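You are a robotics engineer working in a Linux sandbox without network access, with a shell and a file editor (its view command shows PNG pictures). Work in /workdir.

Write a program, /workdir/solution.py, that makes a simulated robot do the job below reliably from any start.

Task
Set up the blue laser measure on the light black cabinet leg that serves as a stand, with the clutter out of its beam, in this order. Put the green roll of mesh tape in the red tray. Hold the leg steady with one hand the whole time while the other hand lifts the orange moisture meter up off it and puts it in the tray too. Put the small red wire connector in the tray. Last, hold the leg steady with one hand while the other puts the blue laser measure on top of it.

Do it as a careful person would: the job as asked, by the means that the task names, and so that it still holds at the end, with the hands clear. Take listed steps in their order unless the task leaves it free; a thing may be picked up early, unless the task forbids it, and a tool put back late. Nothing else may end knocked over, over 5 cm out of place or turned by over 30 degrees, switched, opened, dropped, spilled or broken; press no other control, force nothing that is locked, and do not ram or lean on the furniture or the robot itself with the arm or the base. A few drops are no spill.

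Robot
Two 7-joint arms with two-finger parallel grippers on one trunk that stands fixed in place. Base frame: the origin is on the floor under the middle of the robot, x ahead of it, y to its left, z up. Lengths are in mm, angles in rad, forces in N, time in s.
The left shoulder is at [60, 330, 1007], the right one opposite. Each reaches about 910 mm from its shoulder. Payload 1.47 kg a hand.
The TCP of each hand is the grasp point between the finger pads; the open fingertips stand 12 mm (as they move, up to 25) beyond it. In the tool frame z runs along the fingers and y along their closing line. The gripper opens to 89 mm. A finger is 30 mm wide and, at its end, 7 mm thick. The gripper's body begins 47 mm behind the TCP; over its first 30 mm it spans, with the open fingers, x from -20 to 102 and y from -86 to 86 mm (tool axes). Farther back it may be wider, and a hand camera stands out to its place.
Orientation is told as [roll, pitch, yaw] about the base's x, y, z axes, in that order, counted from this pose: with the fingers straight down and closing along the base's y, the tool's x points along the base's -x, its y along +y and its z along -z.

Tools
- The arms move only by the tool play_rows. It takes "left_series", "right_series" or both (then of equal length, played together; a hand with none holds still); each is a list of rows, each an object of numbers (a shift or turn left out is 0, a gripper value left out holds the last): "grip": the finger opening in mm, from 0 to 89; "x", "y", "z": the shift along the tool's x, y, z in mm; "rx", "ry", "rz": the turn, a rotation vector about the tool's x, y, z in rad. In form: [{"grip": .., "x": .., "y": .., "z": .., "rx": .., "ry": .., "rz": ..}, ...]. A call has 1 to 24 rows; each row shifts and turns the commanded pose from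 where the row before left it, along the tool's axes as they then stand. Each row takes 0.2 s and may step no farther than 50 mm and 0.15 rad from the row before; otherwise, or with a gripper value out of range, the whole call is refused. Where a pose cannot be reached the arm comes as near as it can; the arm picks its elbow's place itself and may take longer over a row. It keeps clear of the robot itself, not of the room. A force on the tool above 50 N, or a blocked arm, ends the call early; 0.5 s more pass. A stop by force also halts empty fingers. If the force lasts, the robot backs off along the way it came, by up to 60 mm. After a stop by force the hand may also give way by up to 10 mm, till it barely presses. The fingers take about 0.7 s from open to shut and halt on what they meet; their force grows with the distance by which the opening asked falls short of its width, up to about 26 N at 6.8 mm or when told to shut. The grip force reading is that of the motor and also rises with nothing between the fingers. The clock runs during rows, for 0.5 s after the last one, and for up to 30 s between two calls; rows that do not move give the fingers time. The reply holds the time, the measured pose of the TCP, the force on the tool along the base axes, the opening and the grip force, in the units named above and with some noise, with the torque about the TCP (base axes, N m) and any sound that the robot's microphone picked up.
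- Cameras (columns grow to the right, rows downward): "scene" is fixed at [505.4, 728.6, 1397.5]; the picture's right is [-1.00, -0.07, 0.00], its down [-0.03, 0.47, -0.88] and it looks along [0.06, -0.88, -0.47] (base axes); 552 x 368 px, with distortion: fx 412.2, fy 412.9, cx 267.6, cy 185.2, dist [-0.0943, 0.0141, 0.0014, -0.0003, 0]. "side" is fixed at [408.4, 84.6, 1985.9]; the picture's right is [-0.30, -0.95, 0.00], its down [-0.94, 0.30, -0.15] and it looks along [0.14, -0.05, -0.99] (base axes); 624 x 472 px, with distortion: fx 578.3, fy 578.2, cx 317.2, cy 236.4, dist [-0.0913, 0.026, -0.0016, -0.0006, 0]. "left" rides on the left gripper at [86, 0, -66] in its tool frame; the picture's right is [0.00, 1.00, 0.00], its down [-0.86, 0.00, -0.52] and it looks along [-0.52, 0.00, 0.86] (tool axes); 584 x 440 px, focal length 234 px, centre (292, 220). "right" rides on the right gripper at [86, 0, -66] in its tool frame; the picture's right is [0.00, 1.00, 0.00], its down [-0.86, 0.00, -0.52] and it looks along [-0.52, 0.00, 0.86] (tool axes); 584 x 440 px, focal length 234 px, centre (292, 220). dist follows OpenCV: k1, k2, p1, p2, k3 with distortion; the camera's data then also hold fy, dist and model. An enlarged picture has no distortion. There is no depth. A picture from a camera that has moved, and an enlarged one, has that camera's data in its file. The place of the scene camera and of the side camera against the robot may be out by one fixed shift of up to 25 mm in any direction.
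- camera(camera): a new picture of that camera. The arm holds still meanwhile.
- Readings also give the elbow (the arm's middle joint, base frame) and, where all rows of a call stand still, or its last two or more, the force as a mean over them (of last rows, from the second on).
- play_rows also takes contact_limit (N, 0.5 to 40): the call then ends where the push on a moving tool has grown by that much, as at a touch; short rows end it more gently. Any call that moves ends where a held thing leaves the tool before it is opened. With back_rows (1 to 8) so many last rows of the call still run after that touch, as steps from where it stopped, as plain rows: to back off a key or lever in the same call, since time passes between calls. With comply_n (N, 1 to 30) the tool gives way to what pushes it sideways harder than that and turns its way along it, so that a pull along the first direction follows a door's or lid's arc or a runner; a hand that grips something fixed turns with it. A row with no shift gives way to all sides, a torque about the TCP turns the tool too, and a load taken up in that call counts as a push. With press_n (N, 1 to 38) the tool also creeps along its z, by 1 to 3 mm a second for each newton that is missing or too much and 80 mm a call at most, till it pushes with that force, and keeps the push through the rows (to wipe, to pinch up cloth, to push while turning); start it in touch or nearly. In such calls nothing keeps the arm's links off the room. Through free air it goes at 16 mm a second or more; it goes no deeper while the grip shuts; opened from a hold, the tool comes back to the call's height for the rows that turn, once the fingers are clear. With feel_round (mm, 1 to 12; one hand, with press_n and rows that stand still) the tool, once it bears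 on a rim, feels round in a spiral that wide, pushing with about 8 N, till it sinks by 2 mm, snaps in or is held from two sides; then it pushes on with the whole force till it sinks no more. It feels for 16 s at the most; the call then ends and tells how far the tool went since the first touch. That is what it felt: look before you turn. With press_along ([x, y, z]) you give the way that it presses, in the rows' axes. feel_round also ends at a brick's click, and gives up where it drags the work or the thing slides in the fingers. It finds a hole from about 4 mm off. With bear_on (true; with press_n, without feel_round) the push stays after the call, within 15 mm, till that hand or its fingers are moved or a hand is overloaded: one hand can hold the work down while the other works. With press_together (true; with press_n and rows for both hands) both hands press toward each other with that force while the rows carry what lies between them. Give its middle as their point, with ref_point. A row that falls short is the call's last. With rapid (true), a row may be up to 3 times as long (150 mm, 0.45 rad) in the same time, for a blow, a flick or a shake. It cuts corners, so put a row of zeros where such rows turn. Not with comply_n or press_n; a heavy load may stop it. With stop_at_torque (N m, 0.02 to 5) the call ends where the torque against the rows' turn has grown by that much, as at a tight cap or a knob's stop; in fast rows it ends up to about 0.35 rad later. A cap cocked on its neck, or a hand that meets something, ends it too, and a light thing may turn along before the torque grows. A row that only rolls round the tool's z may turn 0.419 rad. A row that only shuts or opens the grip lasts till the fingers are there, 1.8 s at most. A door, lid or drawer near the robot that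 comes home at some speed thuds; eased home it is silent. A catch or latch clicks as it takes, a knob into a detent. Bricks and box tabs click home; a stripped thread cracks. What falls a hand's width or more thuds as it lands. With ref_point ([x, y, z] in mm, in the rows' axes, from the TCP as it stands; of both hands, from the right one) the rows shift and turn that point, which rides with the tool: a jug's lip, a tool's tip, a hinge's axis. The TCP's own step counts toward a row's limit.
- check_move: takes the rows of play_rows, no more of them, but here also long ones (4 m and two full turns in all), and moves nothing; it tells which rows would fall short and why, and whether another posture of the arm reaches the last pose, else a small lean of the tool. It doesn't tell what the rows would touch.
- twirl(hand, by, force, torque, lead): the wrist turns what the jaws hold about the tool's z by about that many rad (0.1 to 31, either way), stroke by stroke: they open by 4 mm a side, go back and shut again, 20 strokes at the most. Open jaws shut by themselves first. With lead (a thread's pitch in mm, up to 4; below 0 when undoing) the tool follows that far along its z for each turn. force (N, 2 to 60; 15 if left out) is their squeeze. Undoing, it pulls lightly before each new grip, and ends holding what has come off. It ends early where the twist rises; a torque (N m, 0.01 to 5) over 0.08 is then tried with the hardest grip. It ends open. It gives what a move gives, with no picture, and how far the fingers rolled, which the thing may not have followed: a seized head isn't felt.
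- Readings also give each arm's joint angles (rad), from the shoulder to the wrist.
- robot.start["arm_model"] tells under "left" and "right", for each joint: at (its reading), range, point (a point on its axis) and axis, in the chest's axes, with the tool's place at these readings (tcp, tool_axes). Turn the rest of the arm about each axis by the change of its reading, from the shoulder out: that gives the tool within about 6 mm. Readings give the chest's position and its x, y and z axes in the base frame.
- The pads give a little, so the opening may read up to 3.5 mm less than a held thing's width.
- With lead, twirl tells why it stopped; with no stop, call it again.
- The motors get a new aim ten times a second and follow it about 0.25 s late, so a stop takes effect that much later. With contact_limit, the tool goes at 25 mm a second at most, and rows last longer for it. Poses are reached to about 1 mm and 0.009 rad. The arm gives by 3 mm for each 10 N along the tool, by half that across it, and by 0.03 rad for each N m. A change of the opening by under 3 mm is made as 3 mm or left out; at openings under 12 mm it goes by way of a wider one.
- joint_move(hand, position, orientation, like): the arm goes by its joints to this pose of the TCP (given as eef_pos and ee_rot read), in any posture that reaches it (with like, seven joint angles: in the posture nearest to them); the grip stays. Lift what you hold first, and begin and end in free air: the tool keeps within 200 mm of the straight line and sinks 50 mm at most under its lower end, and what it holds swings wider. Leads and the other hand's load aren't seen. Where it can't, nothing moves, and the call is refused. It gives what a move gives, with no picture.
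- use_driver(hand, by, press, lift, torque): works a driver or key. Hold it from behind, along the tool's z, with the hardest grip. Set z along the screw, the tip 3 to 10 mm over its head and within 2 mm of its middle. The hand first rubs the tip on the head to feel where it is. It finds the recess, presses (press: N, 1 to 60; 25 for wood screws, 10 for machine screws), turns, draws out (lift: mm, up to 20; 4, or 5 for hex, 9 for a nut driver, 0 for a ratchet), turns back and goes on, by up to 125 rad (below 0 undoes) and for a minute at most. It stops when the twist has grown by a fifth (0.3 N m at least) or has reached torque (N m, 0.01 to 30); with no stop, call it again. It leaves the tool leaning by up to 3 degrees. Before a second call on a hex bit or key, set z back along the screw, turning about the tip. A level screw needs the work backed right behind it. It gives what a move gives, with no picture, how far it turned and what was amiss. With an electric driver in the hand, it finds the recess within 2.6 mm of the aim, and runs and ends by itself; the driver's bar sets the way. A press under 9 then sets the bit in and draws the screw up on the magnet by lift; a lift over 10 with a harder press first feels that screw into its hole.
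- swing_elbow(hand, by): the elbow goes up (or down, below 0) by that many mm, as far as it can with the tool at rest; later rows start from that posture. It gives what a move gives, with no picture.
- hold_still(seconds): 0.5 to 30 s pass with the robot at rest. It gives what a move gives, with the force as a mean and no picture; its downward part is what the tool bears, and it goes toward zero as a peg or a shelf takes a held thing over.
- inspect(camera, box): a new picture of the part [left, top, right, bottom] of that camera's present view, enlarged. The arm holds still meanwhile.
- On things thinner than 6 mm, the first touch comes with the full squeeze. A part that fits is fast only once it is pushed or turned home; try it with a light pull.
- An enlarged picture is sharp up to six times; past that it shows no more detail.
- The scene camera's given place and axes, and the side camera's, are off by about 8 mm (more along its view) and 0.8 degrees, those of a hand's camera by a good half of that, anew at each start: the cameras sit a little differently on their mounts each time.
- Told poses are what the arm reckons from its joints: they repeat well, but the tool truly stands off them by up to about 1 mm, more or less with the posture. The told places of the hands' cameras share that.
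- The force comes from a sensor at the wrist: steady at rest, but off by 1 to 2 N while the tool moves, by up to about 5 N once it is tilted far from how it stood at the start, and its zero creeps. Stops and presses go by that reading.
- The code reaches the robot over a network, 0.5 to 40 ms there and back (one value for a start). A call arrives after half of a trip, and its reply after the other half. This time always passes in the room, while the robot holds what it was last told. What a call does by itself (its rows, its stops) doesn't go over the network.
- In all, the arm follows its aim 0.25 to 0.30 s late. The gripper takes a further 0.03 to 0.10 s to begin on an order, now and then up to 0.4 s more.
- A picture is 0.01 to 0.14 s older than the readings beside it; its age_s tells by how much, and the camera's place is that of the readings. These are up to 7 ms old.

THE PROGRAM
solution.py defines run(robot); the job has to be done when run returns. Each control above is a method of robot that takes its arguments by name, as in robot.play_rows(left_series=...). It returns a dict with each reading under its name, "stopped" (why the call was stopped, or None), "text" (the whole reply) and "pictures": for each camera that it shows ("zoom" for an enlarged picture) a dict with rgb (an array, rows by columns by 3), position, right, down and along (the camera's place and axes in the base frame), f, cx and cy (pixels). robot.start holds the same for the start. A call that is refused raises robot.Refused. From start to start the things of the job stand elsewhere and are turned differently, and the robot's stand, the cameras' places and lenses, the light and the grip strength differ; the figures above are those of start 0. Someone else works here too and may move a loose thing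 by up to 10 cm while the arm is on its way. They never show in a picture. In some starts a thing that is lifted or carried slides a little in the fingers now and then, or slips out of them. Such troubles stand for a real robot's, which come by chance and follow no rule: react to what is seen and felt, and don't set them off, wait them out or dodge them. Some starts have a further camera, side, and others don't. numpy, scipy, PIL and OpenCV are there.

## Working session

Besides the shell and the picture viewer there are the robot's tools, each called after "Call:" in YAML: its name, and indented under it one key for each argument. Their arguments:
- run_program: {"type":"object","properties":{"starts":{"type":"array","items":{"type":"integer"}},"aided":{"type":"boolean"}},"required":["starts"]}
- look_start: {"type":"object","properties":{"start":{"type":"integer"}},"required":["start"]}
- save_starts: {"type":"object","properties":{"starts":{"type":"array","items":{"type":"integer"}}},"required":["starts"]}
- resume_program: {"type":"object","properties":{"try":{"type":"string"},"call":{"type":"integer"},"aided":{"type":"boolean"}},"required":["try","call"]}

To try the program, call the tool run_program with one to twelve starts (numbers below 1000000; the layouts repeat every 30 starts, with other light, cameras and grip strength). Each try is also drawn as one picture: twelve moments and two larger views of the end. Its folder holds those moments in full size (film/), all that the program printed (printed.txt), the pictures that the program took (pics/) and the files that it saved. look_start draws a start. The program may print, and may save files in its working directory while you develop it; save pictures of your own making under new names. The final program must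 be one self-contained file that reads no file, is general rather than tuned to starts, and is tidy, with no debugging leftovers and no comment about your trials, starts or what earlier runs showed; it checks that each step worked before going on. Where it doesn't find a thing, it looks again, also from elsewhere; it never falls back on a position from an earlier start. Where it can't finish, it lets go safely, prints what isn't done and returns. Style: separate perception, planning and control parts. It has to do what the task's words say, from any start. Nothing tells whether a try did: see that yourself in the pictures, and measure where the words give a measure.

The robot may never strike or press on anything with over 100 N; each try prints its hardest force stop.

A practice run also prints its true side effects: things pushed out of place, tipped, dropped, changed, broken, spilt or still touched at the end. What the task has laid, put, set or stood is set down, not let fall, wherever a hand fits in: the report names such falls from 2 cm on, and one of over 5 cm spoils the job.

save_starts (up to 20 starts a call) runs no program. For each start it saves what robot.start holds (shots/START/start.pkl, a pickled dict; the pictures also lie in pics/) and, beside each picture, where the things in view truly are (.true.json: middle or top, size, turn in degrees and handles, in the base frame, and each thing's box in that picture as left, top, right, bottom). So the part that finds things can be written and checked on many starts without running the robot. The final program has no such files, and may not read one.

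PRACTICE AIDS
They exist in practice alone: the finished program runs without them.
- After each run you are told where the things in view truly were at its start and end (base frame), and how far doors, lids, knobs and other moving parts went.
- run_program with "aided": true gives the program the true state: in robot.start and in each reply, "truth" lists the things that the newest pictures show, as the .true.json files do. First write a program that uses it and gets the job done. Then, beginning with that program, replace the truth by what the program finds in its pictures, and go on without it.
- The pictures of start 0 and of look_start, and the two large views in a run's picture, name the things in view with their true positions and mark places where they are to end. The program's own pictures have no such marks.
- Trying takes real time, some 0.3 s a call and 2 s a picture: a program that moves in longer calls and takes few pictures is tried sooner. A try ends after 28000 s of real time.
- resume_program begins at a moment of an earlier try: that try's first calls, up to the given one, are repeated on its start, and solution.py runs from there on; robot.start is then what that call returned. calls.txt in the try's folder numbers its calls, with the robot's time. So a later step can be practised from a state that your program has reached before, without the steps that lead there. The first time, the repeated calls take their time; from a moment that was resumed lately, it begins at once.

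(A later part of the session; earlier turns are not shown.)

Call:
run_program:
  starts: [2]
  aided: true

```text
start 2: the program ran to its end; ended at 369 s after 104 calls; force stops 0; side effects: none; picture: runs/013_start2/film.png
truly, at the start (base frame, mm): mesh tape middle [659.0, -287.0, 915.0], turned 67.0 degrees; punch list tray top [450.0, -97.0, 894.0], turned -45.0 degrees; cabinet leg middle [627.0, 80.0, 940.0], turned -135.0 degrees; moisture meter middle [622.0, 75.0, 1004.0], turned -135.0 degrees; wire connector middle [713.0, 37.0, 903.0], turned -157.0 degrees; laser measure middle [695.0, 231.0, 905.0], turned -87.0 degrees; moisture meter power switch middle [663.0, 116.0, 1025.0], turned to -0.0 degrees (shut 0.0, open 50.0); punch list tray middle [450.0, -97.0, 920.0], turned -45.0 degrees
truly, at the end (base frame, mm): mesh tape middle [416.0, -69.0, 919.0], turned 76.0 degrees; punch list tray top [450.0, -97.0, 894.0], turned -45.0 degrees; cabinet leg middle [627.0, 80.0, 940.0], turned -135.0 degrees; moisture meter middle [622.0, 75.0, 1004.0], turned -135.0 degrees; wire connector middle [713.0, 37.0, 903.0], turned -157.0 degrees; laser measure middle [695.0, 231.0, 905.0], turned -87.0 degrees
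truly, parts that move: moisture meter power switch turns from 0 (shut) to 50 (open) degrees: -0 at the start, -0 to -0 on the way, -0 at the end; laser measure measure key slides from 0 (shut) to 4 (open) mm: -0 at the start, -0 to -0 on the way, -0 at the end; laser measure power switch turns from 0 (shut) to 50 (open) degrees: 0 at the start, 0 to 0 on the way, 0 at the end
Trying again to put the moisture meter in the red tray: there is no way to the cabinet leg
Trying again to put the moisture meter in the red tray: there is no way to the cabinet leg
Trying again to put the moisture meter in the red tray: there is no way to the cabinet leg
Trying again to put the moisture meter in the red tray: there is no way to the cabinet leg
Trying again to put the moisture meter in the red tray: there is no way to the cabinet leg
Trying again to put the moisture meter in the red tray: there is no way to the cabinet leg
Trying again to put the moisture meter in the red tray: there is no way to the cabinet leg
Trying again to put the moisture meter in the red tray: there is no way to the cabinet leg
Trying again to put the moisture meter in the red tray: there is no way to the cabinet leg
Stopping: it went wrong too often
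Not done: put the moisture meter in the red tray
Not done: put the wire connector in the red tray
Not done: put the laser measure on the cabinet leg
```

```bash
cd /workdir && ls && ls runs | tail -5 && wc -l src/*.py && ls runs/013_start2 | head -80
```

```text
bench.pkl
build.py
cal0.pkl
cal1.pkl
cal2.pkl
col.py
dev.py
ed.py
exp_base.py
fg.py
gr.py
m1.py
m2.py
m3.py
m4.py
m5.py
mont.py
ov.py
p0.py
par.sh
pics
rect.py
runs
shots
solution.py
src
start0
t1.py
t2.py
t3.py
t4.py
t5.py
t6.py
t7.py
t8.py
tile.py
tri.py
v
wr.py
x_drag.py
x_self.py
009_start7
010_start2
011_start2
012_start2
013_start2
   324 src/a_geometry.py
   431 src/b_perception.py
   122 src/c_arm.py
   735 src/d_plan.py
    52 src/dev_hooks.py
   103 src/e_control.py
   513 src/f_task.py
  2280 total
calls.txt
film
film.png
p01.pkl
p02.pkl
p03.pkl
p04.pkl
p05.pkl
p06.pkl
p07.pkl
p08.pkl
p09.pkl
p10.pkl
pics
printed.txt
robot.pkl
s001.pkl
s002.pkl
s003.pkl
s004.pkl
s005.pkl
s006.pkl
s007.pkl
s008.pkl
s009.pkl
s010.pkl
s011.pkl
s012.pkl
s013.pkl
s014.pkl
s015.pkl
s016.pkl
s017.pkl
s018.pkl
s019.pkl
s020.pkl
s021.pkl
s022.pkl
s023.pkl
s024.pkl
s025.pkl
s026.pkl
s027.pkl
s028.pkl
s029.pkl
s030.pkl
s031.pkl
s032.pkl
s033.pkl
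s034.pkl
s035.pkl
s036.pkl
s037.pkl
s038.pkl
s039.pkl
s040.pkl
s041.pkl
s042.pkl
s043.pkl
s044.pkl
s045.pkl
solution.py
trace.txt
```

```bash
cd /workdir && cat src/a_geometry.py
```

```text
"""Clear a bench into the tray and set the laser measure on the cabinet leg.

The file has five parts: geometry, perception, planning, control and the task.
Lengths are in mm and angles in rad; a pose is a 4 x 4 matrix in the base frame.
"""
import functools
import itertools
from collections import Counter
from types import SimpleNamespace

import cv2
import numpy as np
from scipy.sparse.csgraph import dijkstra
from scipy.spatial import cKDTree
from scipy.spatial.distance import cdist
from scipy.spatial.transform import Rotation

# ======================================================================================
# Geometry: poses, and the shapes of the hand and of the things
# ======================================================================================

HANDS = ("left", "right")
UP = np.array([0.0, 0.0, 1.0])
BENCH_TOP = 890.0


def other(hand):
    return HANDS[hand == "left"]


def pose_of(position=(0, 0, 0), rotation=None):
    pose = np.eye(4)
    pose[:3, 3] = position
    if rotation is not None:
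        pose[:3, :3] = rotation
    return pose


def turn(x=0.0, y=0.0, z=0.0):
    """The pose that turns by this rotation vector."""
    return pose_of(rotation=cv2.Rodrigues(np.array([x, y, z], float))[0])


def shift(x=0.0, y=0.0, z=0.0):
    return pose_of((x, y, z))


def nudge(step):
    return shift(*step[:3]) @ turn(*step[3:])


def invert(pose):
    return np.linalg.inv(pose)


def carry(pose, points):
    """Points given in the frame of a pose (or of a stack of poses), in the outer frame."""
    return points @ np.swapaxes(pose[..., :3, :3], -1, -2) + pose[..., None, :3, 3]


def heading(vector):
    return np.arctan2(vector[..., 1], vector[..., 0])


def wrap(angle):
    return (angle + np.pi) % (2 * np.pi) - np.pi


def length(vectors):
    return np.sqrt(np.sum(np.square(vectors), axis=-1))


def unit(vector):
    return vector / length(vector)


def apart(a, b):
    """Distance and angle between two poses."""
    cosine = (np.sum(a[..., :3, :3] * b[..., :3, :3], axis=(-1, -2)) - 1) / 2
    return length(a[..., :3, 3] - b[..., :3, 3]), np.arccos(np.clip(cosine, -1, 1))


def blend(a, b, share):
    """The pose that lies this share of the straight way from a to b."""
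    spin = cv2.Rodrigues(a[:3, :3].T @ b[:3, :3])[0].ravel()
    return shift(*(share * (b - a)[:3, 3])) @ a @ turn(*(share * spin))


def subdivided(poses, step, angle_step):
    """A stack of poses on the straight ways through the given ones, in steps of at most this."""
    steps = [poses[0]]
    for a, b in zip(poses, poses[1:]):
        distance, angle = apart(a, b)
        count = int(np.ceil(max(distance / step, angle / angle_step, 1e-6)))
        steps += [blend(a, b, k / count) for k in range(1, count + 1)]
    return np.array(steps)


def aimed(position, azimuth, tilt=0.0, roll=0.0):
    """A tool pose: fingers down, camera toward the azimuth, fingers swung that way by tilt."""
    return (shift(*position) @ turn(z=azimuth) @ turn(x=roll) @ turn(y=-tilt)
            @ np.diag([1.0, -1.0, -1.0, 1.0]))


def ring(radius, z, count=32):
    angle = np.arange(count) * 2 * np.pi / count
    return np.c_[radius * np.cos(angle), radius * np.sin(angle), np.full(count, z)]


def drum(radius, low, high):
    return np.vstack([ring(radius, low), ring(radius, high)])


def rounded_rectangle(long, wide, radius, z):
    quarter = np.radians([0, 30, 60, 90])
    corners = [np.c_[sx * (long / 2 - radius) + radius * np.cos(quarter + k * np.pi / 2),
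                     sy * (wide / 2 - radius) + radius * np.sin(quarter + k * np.pi / 2),
                     np.full(4, z)]
               for k, (sx, sy) in enumerate([(1, 1), (-1, 1), (-1, -1), (1, -1)])]
    return np.vstack(corners)


def rounded_box(long, wide, high, radius):
    layers = []
    for angle, side in itertools.product(np.radians([0, 45, 88]), (-1, 1)):
        inset = 2 * radius * (1 - np.cos(angle))
        z = side * (high / 2 - radius + radius * np.sin(angle))
        layers.append(rounded_rectangle(long - inset, wide - inset, radius * np.cos(angle), z))
    return np.vstack(layers)


def corners(xs, ys, zs):
    return np.array(list(itertools.product(xs, ys, zs)), float)


def edges(xs, ys, zs, spacing=12.0):
    """Points along the edges of a box."""
    spans = (xs, ys, zs)
    points = []
    for axis, (low, high) in enumerate(spans):
        marks = np.linspace(low, high, int(np.ceil(abs(high - low) / spacing)) + 1)
        points.append(corners(*spans[:axis], marks, *spans[axis + 1:]))
    return np.unique(np.vstack(points), axis=0)


def balls(points, radius=0.0):
    """Rows of x, y, z and radius."""
    points = np.asarray(points, float)
    return np.c_[points, np.broadcast_to(radius, len(points))]


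def from_slabs(*beyond):
    """Signed distance from a solid, given how far points lie beyond each of its slabs."""
    outside = np.sqrt(sum(np.square(np.maximum(part, 0)) for part in beyond))
    return outside + np.minimum(np.maximum.reduce(beyond), 0)


def from_span(values, span):
    return np.abs(values - (span[0] + span[1]) / 2) - (span[1] - span[0]) / 2


def from_box(points, *spans):
    return from_slabs(*[from_span(points[..., axis], span) for axis, span in enumerate(spans)])


def from_tube(points, radii, zs):
    radius = np.hypot(points[..., 0], points[..., 1])
    return from_slabs(from_span(radius, radii), from_span(points[..., 2], zs))


def from_drum(points, radius, zs):
    return from_tube(points, (-radius, radius), zs)


class Shape:
    """What a camera sees: convex parts of one colour, and parts that hide them.

    mark is a flat outline on the top, where the colour ends too: a display or a hole.
    plain picks the points of the parts' outline that have the colour.
    """

    def __init__(self, colour, parts, covers=(), mark=None, plain=None):
        self.colour, self.parts, self.covers = colour, parts, list(covers)
        self.mark, self.plain = mark, plain


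class Thing(Shape):
    """A thing of the job. Its frame lies in its middle, z up, x along its length.

    distance tells how far points are from it, skin holds points along its edges, and bare
    the points of its top where a finger may press.
    """

    def __init__(self, name, size, distance, skin, bare=None, **looks):
        super().__init__(**looks)
        self.bare = bare
        self.name, self.size, self.distance, self.skin = name, np.array(size), distance, skin
        self.round = size[0] == size[1]
        self.radius = length(skin).max()

    def standing(self, x, y, level, yaw=0.0, attitude=np.eye(4)):
        """Its pose at rest on a level."""
        height = -carry(attitude, np.vstack(self.parts))[:, 2].min()
        return shift(x, y, level + height) @ turn(z=yaw) @ attitude


def device(name, colour, size, display, fittings):
    """A hand-held device: a rounded box with a display, dark grips, switches and pins."""
    boxes = [tuple((-side / 2, side / 2) for side in size)] + fittings
    return Thing(name, size, lambda p: np.minimum.reduce([from_box(p, *box) for box in boxes]),
                 np.vstack([edges(*box) for box in boxes]),
                 corners((18, 38), (0,), (size[2] / 2,)), colour=colour,
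                 parts=[rounded_box(*size, 6.5)],
                 mark=corners(display, (-15.4, 15.4), (size[2] / 2 + 0.3,)),
                 plain=lambda p: (from_span(p[:, 0], (-48, -2)) > 0) | (np.abs(p[:, 1]) < 18))


TRAY_INSIDE = ((-126, 126), (-86, 86), (-26, 300))
TRAY_FLOOR = BENCH_TOP + 4
TAPE_RADII = (34.0, 75.0)
LEG_DRUMS = ((37.5, (-50, -40)), (18.5, (-45, 9)), (14.5, (0, 50)))
LEG_TOP = BENCH_TOP + 100

TRAY = Thing("red tray", (268, 188, 60),
             lambda p: np.maximum(from_box(p, (-134, 134), (-94, 94), (-30, 30)),
                                  -from_box(p, *TRAY_INSIDE)),
             edges((-130, 130), (-90, 90), (-30, 30), 30), colour="red",
             parts=[np.vstack([rounded_rectangle(268, 188, 15, 30),
                               rounded_rectangle(268, 188, 15, 26),
                               rounded_rectangle(258, 178, 10, -30)])])
TAPE = Thing("mesh tape", (150, 150, 50), lambda p: from_tube(p, TAPE_RADII, (-25, 25)),
             drum(75, -25, 25), ring(54, 25, 12), colour="green",
             parts=[drum(74.6, -25, 25)], mark=ring(34.3, 25))
METER = device("moisture meter", "orange", (130, 55, 28), (-1, 54),
               [((-60, -38), (-8, 8), (14, 29)), ((65, 80), (-11, 11), (-2, 2))])
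LASER = device("laser measure", "blue", (125, 55, 30), (-1, 52),
               [((-55, -38), (-8, 8), (15, 30)), ((-25, -7), (-9, 9), (15, 24))])
CONNECTOR = Thing("wire connector", (17, 17, 26), lambda p: from_drum(p, 9.0, (-13, 13)),
                  np.vstack([ring(8.5, -13, 8), ring(5, 13, 8)]), colour="red",
                  parts=[np.vstack([ring(8, -13, 16), ring(4.3, 13, 16)])])
LEG = Thing("cabinet leg", (75, 75, 100),
            lambda p: np.minimum.reduce([from_drum(p, *part) for part in LEG_DRUMS]),
            np.vstack([ring(radius, z, 12) for radius, zs in LEG_DRUMS for z in zs]),
            colour="black", parts=[drum(radius, *zs) for radius, zs in LEG_DRUMS])

UPRIGHT = np.eye(4)
ATTITUDES = {TAPE: [UPRIGHT], CONNECTOR: [UPRIGHT, turn(y=np.pi / 2)],
             **dict.fromkeys((METER, LASER), [turn(x=k * np.pi / 2) for k in (0, 1, -1, 2)])}


def resting_attitude(thing, pose):
    """Of the ways in which a thing can lie flat, the one nearest to a pose."""
    return max(ATTITUDES[thing], key=lambda attitude: attitude[2, :3] @ pose[2, :3])


OPEN = 89.0
HAND_CAMERA = pose_of((86.3, 0, -66), [[0, -0.856, -0.517], [1, 0, 0], [0, -0.517, 0.856]])


def fingertip(gap):
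    """How far the fingertips stand beyond the TCP; they swing forward as the jaws close."""
    return np.sqrt(55.0 ** 2 - (gap / 2 - 9) ** 2) - 30


def fingers(gap):
    """The two fingers as a camera sees them, in the tool frame."""
    tip, parts, covers = fingertip(gap) - 2.5, [], []
    for side in (-1, 1):
        def across(near, far):
            return side * (gap / 2 + near), side * (gap / 2 + far)
        parts += [corners((-15.1, 15.1), across(2, 7.1), (tip - 41, tip)),
                  corners((-14.5, 14.5), across(-0.1, 3), (tip - 40, tip + 0.5))]
        covers += [corners((-11, 11), across(3, 15), (tip - 45, tip - 8)),
                   corners((-18, 18), across(-1, 22), (tip - 75, tip - 36))]
    return Shape("grey", parts, covers)


def linkage(gap):
    """The knuckle of one finger and the bend of its link, in the tool frame."""
    return (np.array([0, gap / 2 + 9, fingertip(gap) - 48]),
            np.array([0, np.interp(gap, (0, 38, 60, 89), (45, 63, 71, 81)),
                      np.interp(gap, (0, 38, 60, 89), (-45, -53, -61, -74))]))


@functools.lru_cache(maxsize=None)
def hand_balls(gap):
    """Balls that make up the hand in detail, in the tool frame."""
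    tip, inner = fingertip(gap), gap / 2
    knuckle, bend = linkage(gap)
    side = np.vstack([
        balls(edges((-15, 15), (inner, inner + 7), (tip - 41, tip), 11)),
        balls(corners((-9, 9), (inner + 13,), tip - np.arange(9, 46, 9))),
        balls(corners((-15, 0, 15), (inner + 17,), (tip - 47,))),
        balls(knuckle + corners((-7, 7), (0,), (0,)), 9),
        balls(np.linspace(knuckle, bend, 5)[1:], 8),
        balls(np.linspace(bend, (0, 45, -90), 3)[1:], 10)])
    palm = np.vstack([
        balls(corners((-21, 4, 30), np.linspace(-50, 50, 7), (-48,)), 2),
        balls(corners((4,), (-28, 0, 28), (-73,)), 27),
        balls(corners((0,), (-17, 17), (-110,)), 38),
        balls(corners((-57, -33), (-17, 0, 17), (-122, -83)), 2),
        balls([(x, y, z) for x, z in ((76, -79), (98, -67), (110, -89), (88, -101))
               for y in (-16, 0, 16)], 4),
        balls([(93, 0, -84), (68, 0, -104), (45, 0, -119)], 17),
        balls(corners((0,), (0,), (-150, -185, -220, -253)), 46)])
    return np.vstack([side, side * [1, -1, 1, 1], palm])


@functools.lru_cache(maxsize=None)
def hand_bulk(gap):
    """A few large balls that enclose the hand, in the tool frame."""
    knuckle, bend = linkage(gap)
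    side = np.vstack([balls(corners((0,), (gap / 2 + 5,), fingertip(gap) - np.array([11, 30])), 19),
                      balls(np.linspace(knuckle, bend, 3), (19, 14, 14)),
                      balls([(4, 24, -78)], 40)])
    return np.vstack([side, side * [1, -1, 1, 1],
                      balls([(-45, 0, -102), (93, 0, -84), (58, 0, -110)], (28, 26, 22)),
                      balls(corners((0,), (0,), (-115, -160, -205, -253)), 48)])


def placed(poses, shape):
    """Balls given in the frame of a pose (or of a stack of poses), in the outer frame."""
    middles = carry(poses, shape[:, :3])
    return np.concatenate([middles, np.broadcast_to(shape[:, 3:], middles.shape[:-1] + (1,))], -1)
```

```bash
cd /workdir && cat src/c_arm.py
```

```text
# ======================================================================================
# Planning
# ======================================================================================

class Arm:
    """Kinematics of one arm; every method works on stacks of joint vectors."""

    LEAST_ELBOW_BEND = 0.66
    LONGEST_STRETCH = 648.0

    def __init__(self, model, chest):
        self.at = np.array(model["at"])
        self.low, self.high = np.array(model["range"]).T + [[0.12], [-0.12]]
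        self.low[3] = self.LEAST_ELBOW_BEND
        self.points = carry(chest, np.array(model["point"]))
        self.axes = np.array(model["axis"]) @ chest[:3, :3].T
        self.axes /= length(self.axes)[:, None]
        self.cross = np.cross(np.eye(3), self.axes[:, None])
        axes = Rotation.from_matrix(np.array(model["tool_axes"]).T).as_matrix()
        self.tool_at = chest @ pose_of(model["tcp"], axes)
        self.shoulder = self.points[1]
        wrist_axis = self.axes[4]
        self.forearm_at = self.points[4] + wrist_axis * (
            (self.points[3] - self.points[4]) @ wrist_axis)

    def links(self, joints):
        """How each link has moved from the model's readings: (n, 7, 4, 4)."""
        angles = (joints - self.at)[..., None, None]
        spins = (np.eye(3) + np.sin(angles) * self.cross
                 + (1 - np.cos(angles)) * (self.cross @ self.cross))
        moves = np.zeros(joints.shape + (4, 4))
        moves[..., :3, :3], moves[..., 3, 3] = spins, 1
        moves[..., :3, 3] = self.points - np.einsum("njab,jb->nja", spins, self.points)
        for joint in range(1, 7):
            moves[:, joint] = moves[:, joint - 1] @ moves[:, joint]
        return moves

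    def pivots(self, moves):
        return np.einsum("njab,jb->nja", moves[..., :3, :3], self.points) + moves[..., :3, 3]

    def tool(self, joints):
        tools = self.links(np.atleast_2d(joints))[:, 6] @ self.tool_at
        return tools if joints.ndim == 2 else tools[0]

    def solve(self, targets, joints, rounds=25):
        """Joint vectors near the given ones that reach the targets, and which of them do."""
        joints = np.array(joints, float)
        for remaining in range(rounds, -1, -1):
            moves = self.links(joints)
            tools = moves[:, 6] @ self.tool_at
            spin = Rotation.from_matrix(targets[:, :3, :3] @ tools[:, :3, :3].transpose(0, 2, 1))
            error = np.c_[(targets - tools)[:, :3, 3] / 400, spin.as_rotvec()]
            size = length(error)
            if not remaining or size.max() < 5e-4:
                break
            axes = np.einsum("njab,jb->nja", moves[..., :3, :3], self.axes)
            sweep = np.cross(axes, tools[:, None, :3, 3] - self.pivots(moves)) / 400
            slopes = np.concatenate([sweep, axes], axis=2)
            normal = slopes.transpose(0, 2, 1) @ slopes + np.eye(6) * 4e-4
            error *= np.minimum(1, 0.5 / (size + 1e-9))[:, None]
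            step = (slopes @ np.linalg.solve(normal, error[..., None]))[..., 0]
            step /= np.maximum(1, np.abs(step).max(axis=1, keepdims=True) / 0.5)
            joints = np.clip(joints + step, np.minimum(self.low, joints),
                             np.maximum(self.high, joints))
        return joints, size < 2.5e-3

    def stretch(self, targets):
        """How far from the shoulder the forearm has to end for these tool poses."""
        wrists = targets[..., :3, 3] - 247 * targets[..., :3, 2] - self.shoulder
        along = np.sum(wrists * targets[..., :3, 2], axis=-1)
        across = np.sqrt(np.maximum(np.sum(wrists ** 2, axis=-1) - along ** 2, 0))
        return np.hypot(along, across - 76)

    def in_range(self, targets):
        return self.stretch(targets) < self.LONGEST_STRETCH

    def reach(self, targets, lean=0.0):
        """Joint vectors for the targets with the elbow up, or leaning to a side."""
        wrists = targets[:, :3, 3] - 230 * targets[:, :3, 2] - self.shoulder
        stretch = np.clip((length(wrists) - 250) / 450, 0, 1)
        joints = np.zeros((len(targets), 7))
        joints[:, 0] = heading(wrists) * np.sign(self.axes[0, 2]) - lean * (1 - stretch)
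        joints[:, 1], joints[:, 2] = -0.3 + 1.4 * stretch, lean
        joints[:, 3], joints[:, 5] = 2.3 - 1.4 * stretch, 1.1
        rest = self.tool(joints)
        facing = np.einsum("nab,na->nb", rest[:, :3, :3], targets[:, :3, 0])
        roll = heading(facing) * np.sign(self.axes[6] @ self.tool_at[:3, 2])
        joints[:, 6] = np.clip(roll, self.low[6], self.high[6])
        return self.solve(targets, joints)

    def follow(self, joints, poses):
        """The joints along a row of tool poses, or None where the arm can't follow."""
        path = []
        for pose in poses:
            step, reached = self.solve(pose[None], joints[None], rounds=8)
            if not reached[0] or np.abs(step[0] - joints).max() > 0.7:
                return None
            joints = step[0]
            path.append(joints)

    def balls(self, joints):
        """Balls round the upper arm, the forearm and the wrist: (n, count, 4)."""
        moves = self.links(joints)
        _, _, upper, elbow, wrist, _, _ = self.pivots(moves).transpose(1, 0, 2)
        forearm = (carry(moves[:, 3], self.forearm_at[None])[:, 0] + elbow) / 2
        middles = [self.shoulder + share * (upper - self.shoulder) for share in (0.3, 0.6, 0.9)]
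        middles += [elbow] + [forearm + share * (wrist - forearm) for share in np.arange(6) / 5]
        radii = np.broadcast_to([60, 60, 65, 75, 65, 62, 56, 52, 52, 55], (len(joints), 10))
        return np.concatenate([np.stack(middles, axis=1), radii[..., None]], axis=2)

    def column(self):
        return balls(self.shoulder + corners((0,), (0,), (-240, -160, -80, 0)), 72)

    def strain(self, joints):
        """A cost for postures near joint limits, a stretched elbow or a straight wrist."""
        room = np.minimum(joints - self.low, self.high - joints)
        return (np.sum(np.maximum(0, 1 - room / 0.35) ** 2, axis=1)
                + 0.05 * np.sum(joints[:, (2, 4, 6)] ** 2, axis=1)
                + 0.3 * np.maximum(0, 1 - np.abs(joints[:, 5]) / 0.4))
```

```bash
cd /workdir && sed -n 1,380p src/d_plan.py
```

```text
# Clearances are measured up to this much; hands keep this much more from each other.
AMPLE = 25.0
BETWEEN_ARMS = 6.0
CLUTTER_HEIGHT = 10.0

# Fixed parts of the workplace, as boxes in the frame of the bench's free front corner.
FIXTURES = {
    "bench": ((-2500, 0), (0, 620), (-900, 0)),
    "side counter": ((-2500, -690), (-700, 0), (-900, 0)),
    "robot's stand": ((-2500, 2500), (-2500, 2500), (-900, -130)),
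    "wall": ((-2500, 2500), (615, 900), (-900, 1500)),
    "wall rail": ((-2500, 2500), (584, 620), (52, 180)),
    "tools by the wall": ((30, 2500), (545, 620), (-900, 1500)),
    "wall cabinet": ((-2500, -190), (225, 620), (530, 1500)),
    "dust sheet": ((-2500, 25), (190, 240), (455, 1500)),
    "dust sheet's low end": ((-400, 25), (190, 240), (415, 1500)),
}


class Room:
    """What is known to stand where: bench, things, flat clutter, arms' joints and openings."""

    def __init__(self, arms):
        self.arms = arms
        self.bench = None
        self.clutter = None
        self.poses = {}
        self.stances = {}

    def imagined(self, poses=(), stances=()):
        """A copy in which arms or things stand elsewhere (things also nowhere, with None)."""
        room = Room(self.arms)
        room.bench, room.clutter = self.bench, self.clutter
        room.poses = {thing: pose for thing, pose in {**self.poses, **dict(poses)}.items()
                      if pose is not None}
        room.stances = {**self.stances, **dict(stances)}
        return room

    def body(self, hand, model=hand_bulk):
        """Balls round an arm and its hand as they stand."""
        arm, (joints, gap) = self.arms[hand], self.stances[hand]
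        return np.vstack([arm.balls(joints[None])[0], placed(arm.tool(joints), model(round(gap)))])

    def over_bench(self, points, margin=0.0):
        local = carry(invert(self.bench), points)
        return np.maximum(from_span(local[..., 0], FIXTURES["bench"][0]),
                          from_span(local[..., 1], FIXTURES["bench"][1])) < -margin

    def from_fixtures(self, groups):
        """For each group of balls, its distance from the fixed parts of the workplace."""
        local = carry(invert(self.bench), groups[..., :3])
        radii = groups[..., 3]
        low = (local - radii[..., None]).min(axis=1) - AMPLE
        high = (local + radii[..., None]).max(axis=1) + AMPLE
        least = np.full(len(groups), AMPLE)
        for box in map(np.array, FIXTURES.values()):
            near = np.all((low < box[:, 1]) & (high > box[:, 0]), axis=1)
            if near.any():
                distances = (from_box(local[near], *box) - radii[near]).min(axis=1)
                least[near] = np.minimum(least[near], distances)
        return least

    def from_things(self, groups):
        """For each group of balls, its distance from the things."""
        least = np.full(groups.shape[:2], AMPLE)
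        for thing, pose in self.poses.items():
            near = length(groups[..., :3] - pose[:3, 3]) - groups[..., 3] < thing.radius + AMPLE
            close = groups[near]
            if len(close):
                distances = thing.distance(carry(invert(pose), close[:, :3])) - close[:, 3]
                least[near] = np.minimum(least[near], distances)
        above = groups[..., 2] - groups[..., 3] - BENCH_TOP - CLUTTER_HEIGHT
        low = above < AMPLE
        if self.clutter is not None and low.any():
            beside = self.clutter.query(groups[low][:, :2], distance_upper_bound=100)[0]
            least[low] = np.minimum(least[low], np.maximum(beside - 3 - groups[low][:, 3], above[low]))
        return least.min(axis=1)


def from_balls(groups, others):
    """For each ball of an array, its distance from the nearest of some others."""
    flat = groups.reshape(-1, 4)
    spans = (cdist(flat[:, :3], others[:, :3]) - others[:, 3]).min(axis=1) - flat[:, 3]
    return spans.reshape(groups.shape[:-1])


def tight(clearance, wanted):
    """A cost that is 0 with the wanted clearance and 1 with none."""
    return np.maximum(0, 1 - clearance / wanted) ** 2


def cheapest(options):
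    return min(filter(None, options), key=lambda option: option.cost, default=None)


def by_cost(options):
    return sorted(options, key=lambda option: option.cost)


class Workspace:
    """The room as one arm meets it, with the other arm standing in it."""

    def __init__(self, room, hand):
        self.room, self.hand, self.arm = room, hand, room.arms[hand]
        column = room.arms[other(hand)].column()
        self.coarse = np.vstack([column, room.body(other(hand))])
        self.fine = np.vstack([column, room.body(other(hand), hand_balls)])

    def imagined(self, poses):
        return Workspace(self.room.imagined(poses), self.hand)

    def inward(self, point):
        """The level direction from a point toward the shoulder."""
        return unit((self.arm.shoulder - point) * [1, 1, 0])

    def from_other_arm(self, groups):
        least = from_balls(groups, self.coarse)
        close = least < AMPLE
        if close.any():
            least[close] = from_balls(groups[close], self.fine)
        return least.min(axis=1) - BETWEEN_ARMS

    def from_all(self, groups):
        return np.minimum.reduce([self.room.from_fixtures(groups), self.room.from_things(groups),
                                  self.from_other_arm(groups)])

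    def load_clearance(self, thing, poses):
        return self.from_all(placed(poses, balls(thing.skin)))

    def hand_clearance(self, tools, gap):
        least = self.from_all(placed(tools, hand_bulk(round(gap))))
        close = least < 16
        if close.any():
            least[close] = self.from_all(placed(tools[close], hand_balls(round(gap))))
        return least

    def arm_clearance(self, joints, gap):
        """How far the arm keeps from everything, and its hand from its own upper arm."""
        limbs = self.arm.balls(joints)
        tip = np.concatenate([limbs[:, 8:], placed(self.arm.tool(joints), hand_bulk(round(gap)))], 1)
        spans = length(tip[:, :, None, :3] - limbs[:, None, :3, :3])
        upper = (spans - tip[:, :, None, 3] - limbs[:, None, :3, 3]).min(axis=(1, 2))
        return np.minimum.reduce([self.from_all(limbs) - 4, upper - 10,
                                  from_balls(tip, self.arm.column()).min(axis=1) - 10])

    def clearance(self, joints, gap):
        return np.minimum(self.hand_clearance(self.arm.tool(joints), gap),
                          self.arm_clearance(joints, gap))

    def postures(self, tools, gap, leans=(0.0,)):
        """For each tool pose the best joint vector and its cost, which is inf if there is none."""
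        best, costs = np.zeros((len(tools), 7)), np.full(len(tools), np.inf)
        near = np.flatnonzero(self.arm.in_range(tools))
        for lean in leans if len(near) else ():
            joints, reached = self.arm.reach(tools[near], lean)
            if reached.any():
                index, joints = near[reached], joints[reached]
                clearance = self.arm_clearance(joints, gap)
                cost = self.arm.strain(joints) + tight(clearance, 20) + 0.1 * abs(lean)
                better = (clearance > 1) & (cost < costs[index])
                best[index[better]], costs[index[better]] = joints[better], cost[better]
        return best, costs

    def sweep(self, joints, waypoints, gap):
        """Follow straight ways through the waypoints in thought; None if the arm can't.

        The result has the joints and the tool poses on the way, and the least clearance.
        """
        poses = subdivided([self.arm.tool(joints)] + waypoints, 30, 0.15)
        path = self.arm.follow(joints, poses) if self.arm.in_range(poses[1:]).all() else None
        if path is None:
            return None
        tools = subdivided(poses, 8, 0.06)
        clearance = min(self.hand_clearance(tools, gap).min(), self.arm_clearance(path, gap).min())
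        return SimpleNamespace(path=path, tools=tools, waypoints=waypoints, clearance=clearance)


# ---- Ways of an empty hand -----------------------------------------------------------

def home_joints(arm, hand):
    """The arm drawn in and turned to its own side."""
    side = turn(z=0.9 if hand == "left" else -0.9)
    return arm.reach((shift(*arm.shoulder) @ side @ aimed((260, 0, 50), 0))[None])[0][0]


@functools.lru_cache(maxsize=None)
def transit_joints(arm):
    """Compact postures all round the shoulder, which serve as stops on a way."""
    forms = ((230, 50, 0), (300, 25, 0.15), (400, 50, 0.6), (520, 65, 0.95))
    tools = [shift(*arm.shoulder) @ turn(z=azimuth) @ aimed((radius, 0, height), 0, tilt)
             for azimuth in np.arange(-1.5, 1.6, 0.3) for radius, height, tilt in forms]
    joints, reached = arm.reach(np.array(tools))
    return joints[reached]


def plan_travel(space, start, end, gap):
    """Joint vectors that lead an empty hand from start to end through free air, or None."""
    arm = space.arm
    ends = np.array([start, end])
    tools = arm.tool(ends)
    slack = np.minimum(space.clearance(ends, gap) - 1.5, 12)

    def free(a, b):
        line = np.linspace(a, b, int(np.abs(b - a).max() / 0.035) + 2)
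        places = arm.tool(line)[:, :3, 3]
        needed = np.minimum(12, (slack + 0.08 * length(places[:, None] - tools[:, :3, 3])).min(1))
        straight = np.linspace(places[0], places[-1], len(line))
        return (length(places - straight).max() < 170
                and places[:, 2].min() > min(places[0, 2], places[-1, 2]) - 35
                and np.all(space.clearance(line, gap) > needed))

    if free(start, end):
        return [end]
    stops = list(transit_joints(arm))
    for joints, tool in zip(ends, tools):
        backs = [shift(*(way * space.inward(tool[:3, 3]) + rise * UP)) @ tool
                 for way in (0, 80, 180) for rise in (-30, 0, 50, 110)]
        backs += [tool @ shift(z=-way) for way in (60, 130)]
        solved, reached = arm.solve(np.array(backs), np.tile(joints, (len(backs), 1)))
        stops += list(solved[reached])
    stops = np.array(stops)
    stops = np.vstack([ends, stops[space.clearance(stops, gap) > 12]])
    spans = length((stops[:, None] - stops) * [1, 1, 0.7, 0.7, 0.4, 0.5, 0.2]) ** 1.3 + 0.4
    checked = set()
    for _ in range(600):
        total, before = dijkstra(spans, indices=1, return_predecessors=True)
        if not np.isfinite(total[0]):
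            break
        route = [0]
        while route[-1] != 1:
            route.append(before[route[-1]])
        for a, b in zip(route, route[1:]):
            if (a, b) not in checked and not free(stops[a], stops[b]):
                spans[a, b] = spans[b, a] = 0
                break
            checked.add((a, b))
        else:
            return list(stops[route[1:]])
    return None


def plan_way_out(space, joints, gap, distance):
    """The roomiest way of an empty hand back out of where it is; reversed, it is the way in."""
    tool = space.arm.tool(joints)
    back = -tool[:3, 2]
    level = unit((back if abs(back[2]) < 0.99 else -tool[:3, 0]) * [1, 1, 0])
    ways = [[distance * back], [30 * UP, 30 * UP + (distance - 30) * back],
            [0.5 * distance * back, 0.5 * distance * (back + level)],
            [45 * UP, 45 * UP + (distance - 45) * level],
            [distance * (0.95 * level + 0.3 * UP)], [distance * level], [0.6 * distance * back]]
    found = []
    for rank, way in enumerate(ways):
        result = space.sweep(joints, [shift(*step) @ tool for step in way], gap)
        if result is not None and result.clearance > 0.5:
            end = space.clearance(result.path[-1:], gap)[0]
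            result.cost = 0.05 * rank + 0.5 * tight(result.clearance, 6) + tight(end, 15)
            found.append(result)
            if cheapest(found).cost < 0.05 * (rank + 3):
                break
    return cheapest(found)


def plan_views(space, point):
    """Joint vectors from which the hand's camera has a point in clear view, best first."""
    radial = heading(point - space.arm.shoulder)
    sight = HAND_CAMERA[:3, :3] @ [0, -0.12, 1.0]
    sides, tilts, distances = corners(np.radians([0, -30, 30, -60, 60, -90, 90]),
                                      np.radians([20, 35, 50, 65]), (230, 300, 380)).T
    tools = np.array([aimed(point, radial + side, tilt) @ shift(*-(HAND_CAMERA[:3, 3] + far * sight))
                      for side, tilt, far in zip(sides, tilts, distances)])
    joints, strain = space.postures(tools, OPEN)
    costs = strain + 0.1 * np.abs(sides) + (tilts - 0.5) ** 2 + distances / 300
    usable = np.isfinite(strain) & (space.hand_clearance(tools, OPEN) > 15)
    return by_cost(SimpleNamespace(joints=joints[k], azimuth=radial + sides[k], cost=costs[k])
                   for k in np.flatnonzero(usable))


# ---- Grasps --------------------------------------------------------------------------

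def pad_points(gap):
    return corners(np.linspace(-13.5, 13.5, 10), (0,), fingertip(gap) - 2 - np.arange(1.5, 39, 3))


def pinch(tilt, depth, width):
    """The tool pose whose pads reach this deep below the origin, centred on it.

    Also gives how far the sunk part of the pads spreads to either side.
    """
    pad = carry(aimed((0, 0, 0), 0, tilt), pad_points(width))
    level = pad[:, 2].min() - 1.5 + depth
    sunk = pad[pad[:, 2] < level, 0]
    middle, spread = (sunk.max() + sunk.min()) / 2, np.ptp(sunk) / 2 + 1.5
    return aimed((-middle, 0, -level), 0, tilt), spread


def grasp_of(kind, tool, held, width, cost):
    """Grasps of one kind hold a thing alike; held is its pose in the tool frame."""
    return SimpleNamespace(kind=kind, tool=tool, held=held, width=round(width), cost=cost)


def device_grasps(thing, pose):
    """Pinches across a device, from above or slanting along it; a skew one turns it square."""
    attitude = resting_attitude(thing, pose)
    _, width, height = np.abs(attitude[:3, :3] @ thing.size)
    for end, tilt, back, deep in itertools.product(
            (0, np.pi), np.radians([0, 12, 24, 34, 43, 52, 60]), (-22, 0, 14, 28, 40, 50), (0, 1)):
        seat = invert(attitude) @ turn(z=end) @ shift(-back, 0, height / 2)
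        grip, _ = pinch(tilt, 24 if deep else 17 + 3 * (tilt > 0.5), width)
        pad = carry(seat @ grip, pad_points(width))
        touching = np.all(np.abs(pad) < thing.size / 2 - 3, axis=1)
        if touching.sum() >= 20:
            cost = 0.3 * tilt ** 2 + (pad[touching, 0].mean() / 55) ** 2 + 18 / touching.sum()
            for skew in (0, -0.25, 0.25) if back > 20 else (0,):
                yield grasp_of((end, tilt, back, deep), pose @ seat @ turn(z=skew) @ grip,
                               invert(seat @ grip), width, cost + 5 * abs(skew))


def tape_grasps(thing, pose):
    """Pinches of the roll's wall, with one finger in the hole."""
    inner, outer = TAPE_RADII
    for side, tilt, depth in itertools.product(
            (-1, 1), np.radians([0, 12, 24, 32, 40, 52]), (22, 30, 38)):
        grip, spread = pinch(tilt, depth, 45)
        if spread < 25:
            wall = np.sqrt(inner ** 2 - spread ** 2)
            grip = shift(0, side * (outer + wall) / 2, thing.size[2] / 2) @ grip
            for azimuth in np.radians(np.arange(0, 360, 15)):
                yield grasp_of((side, tilt, depth), pose @ turn(z=azimuth) @ grip, invert(grip),
                               outer - wall, 2.5 * tilt ** 2 + 15 / depth)


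def connector_grasps(thing, pose):
    """Pinches across the connector, upright or lying."""
    lying = abs(pose[2, 2]) < 0.7
    azimuths = (heading(pose[:, 2]) + np.radians([-20, 0, 20, 160, 180, 200]) if lying
                else np.radians(np.arange(0, 360, 20)))
    top = thing.size[0 if lying else 2] / 2
    for tilt, spare in itertools.product(np.radians([0, 15, 30, 42, 52]), (5.5, 9)):
        grip = shift(z=top) @ pinch(tilt, 2 * top - spare, 15)[0]
        for azimuth in azimuths:
            tool = shift(*pose[:3, 3]) @ turn(z=azimuth) @ grip
            cost = tilt ** 2 + 8 / (2 * top - spare) + lying * abs(tool[:3, 1] @ pose[:3, 2])
            yield grasp_of((tilt, spare, lying * azimuth), tool,
                           invert(tool) @ pose if lying else invert(grip), 15, cost)


GRASPS = {TAPE: tape_grasps, METER: device_grasps, LASER: device_grasps,
          CONNECTOR: connector_grasps}


def plan_grasps(space, thing):
    """Grasps of a thing where it lies that the hand can take, cheapest first."""
    grasps = list(GRASPS[thing](thing, space.room.poses[thing]))
    tools, widths = np.array([g.tool for g in grasps]), np.array([g.width for g in grasps])
    near = space.arm.in_range(tools)
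    openings, fits = np.zeros(len(tools)), np.full(len(tools), np.inf)
    around = space.imagined({thing: None})
    for width in np.unique(widths[near]):
        index = np.flatnonzero(near & (widths == width))
        shut = around.hand_clearance(tools[index], width)
        for spare in (28, 20, 12):
            clearance = space.hand_clearance(tools[index], width + spare)
            fit = np.where((clearance > 2) & (shut > 1.5), tight(clearance, 7) + 4 / spare, np.inf)
            better = fit < fits[index]
            openings[index[better]], fits[index[better]] = width + spare, fit[better]
    index = np.flatnonzero(np.isfinite(fits))
    joints, strain = space.postures(tools[index], OPEN, leans=(0.0, -0.7, 0.7))
    for n, k in enumerate(index):
        grasps[k].hand, grasps[k].joints, grasps[k].opening = space.hand, joints[n], openings[k]
        grasps[k].cost += fits[k] + strain[n]
    return by_cost(grasps[k] for k in index[np.isfinite(strain)])


LEG_WIDTH = 37.0
LEG_OPENING = 78.0


def plan_holds(space):
```

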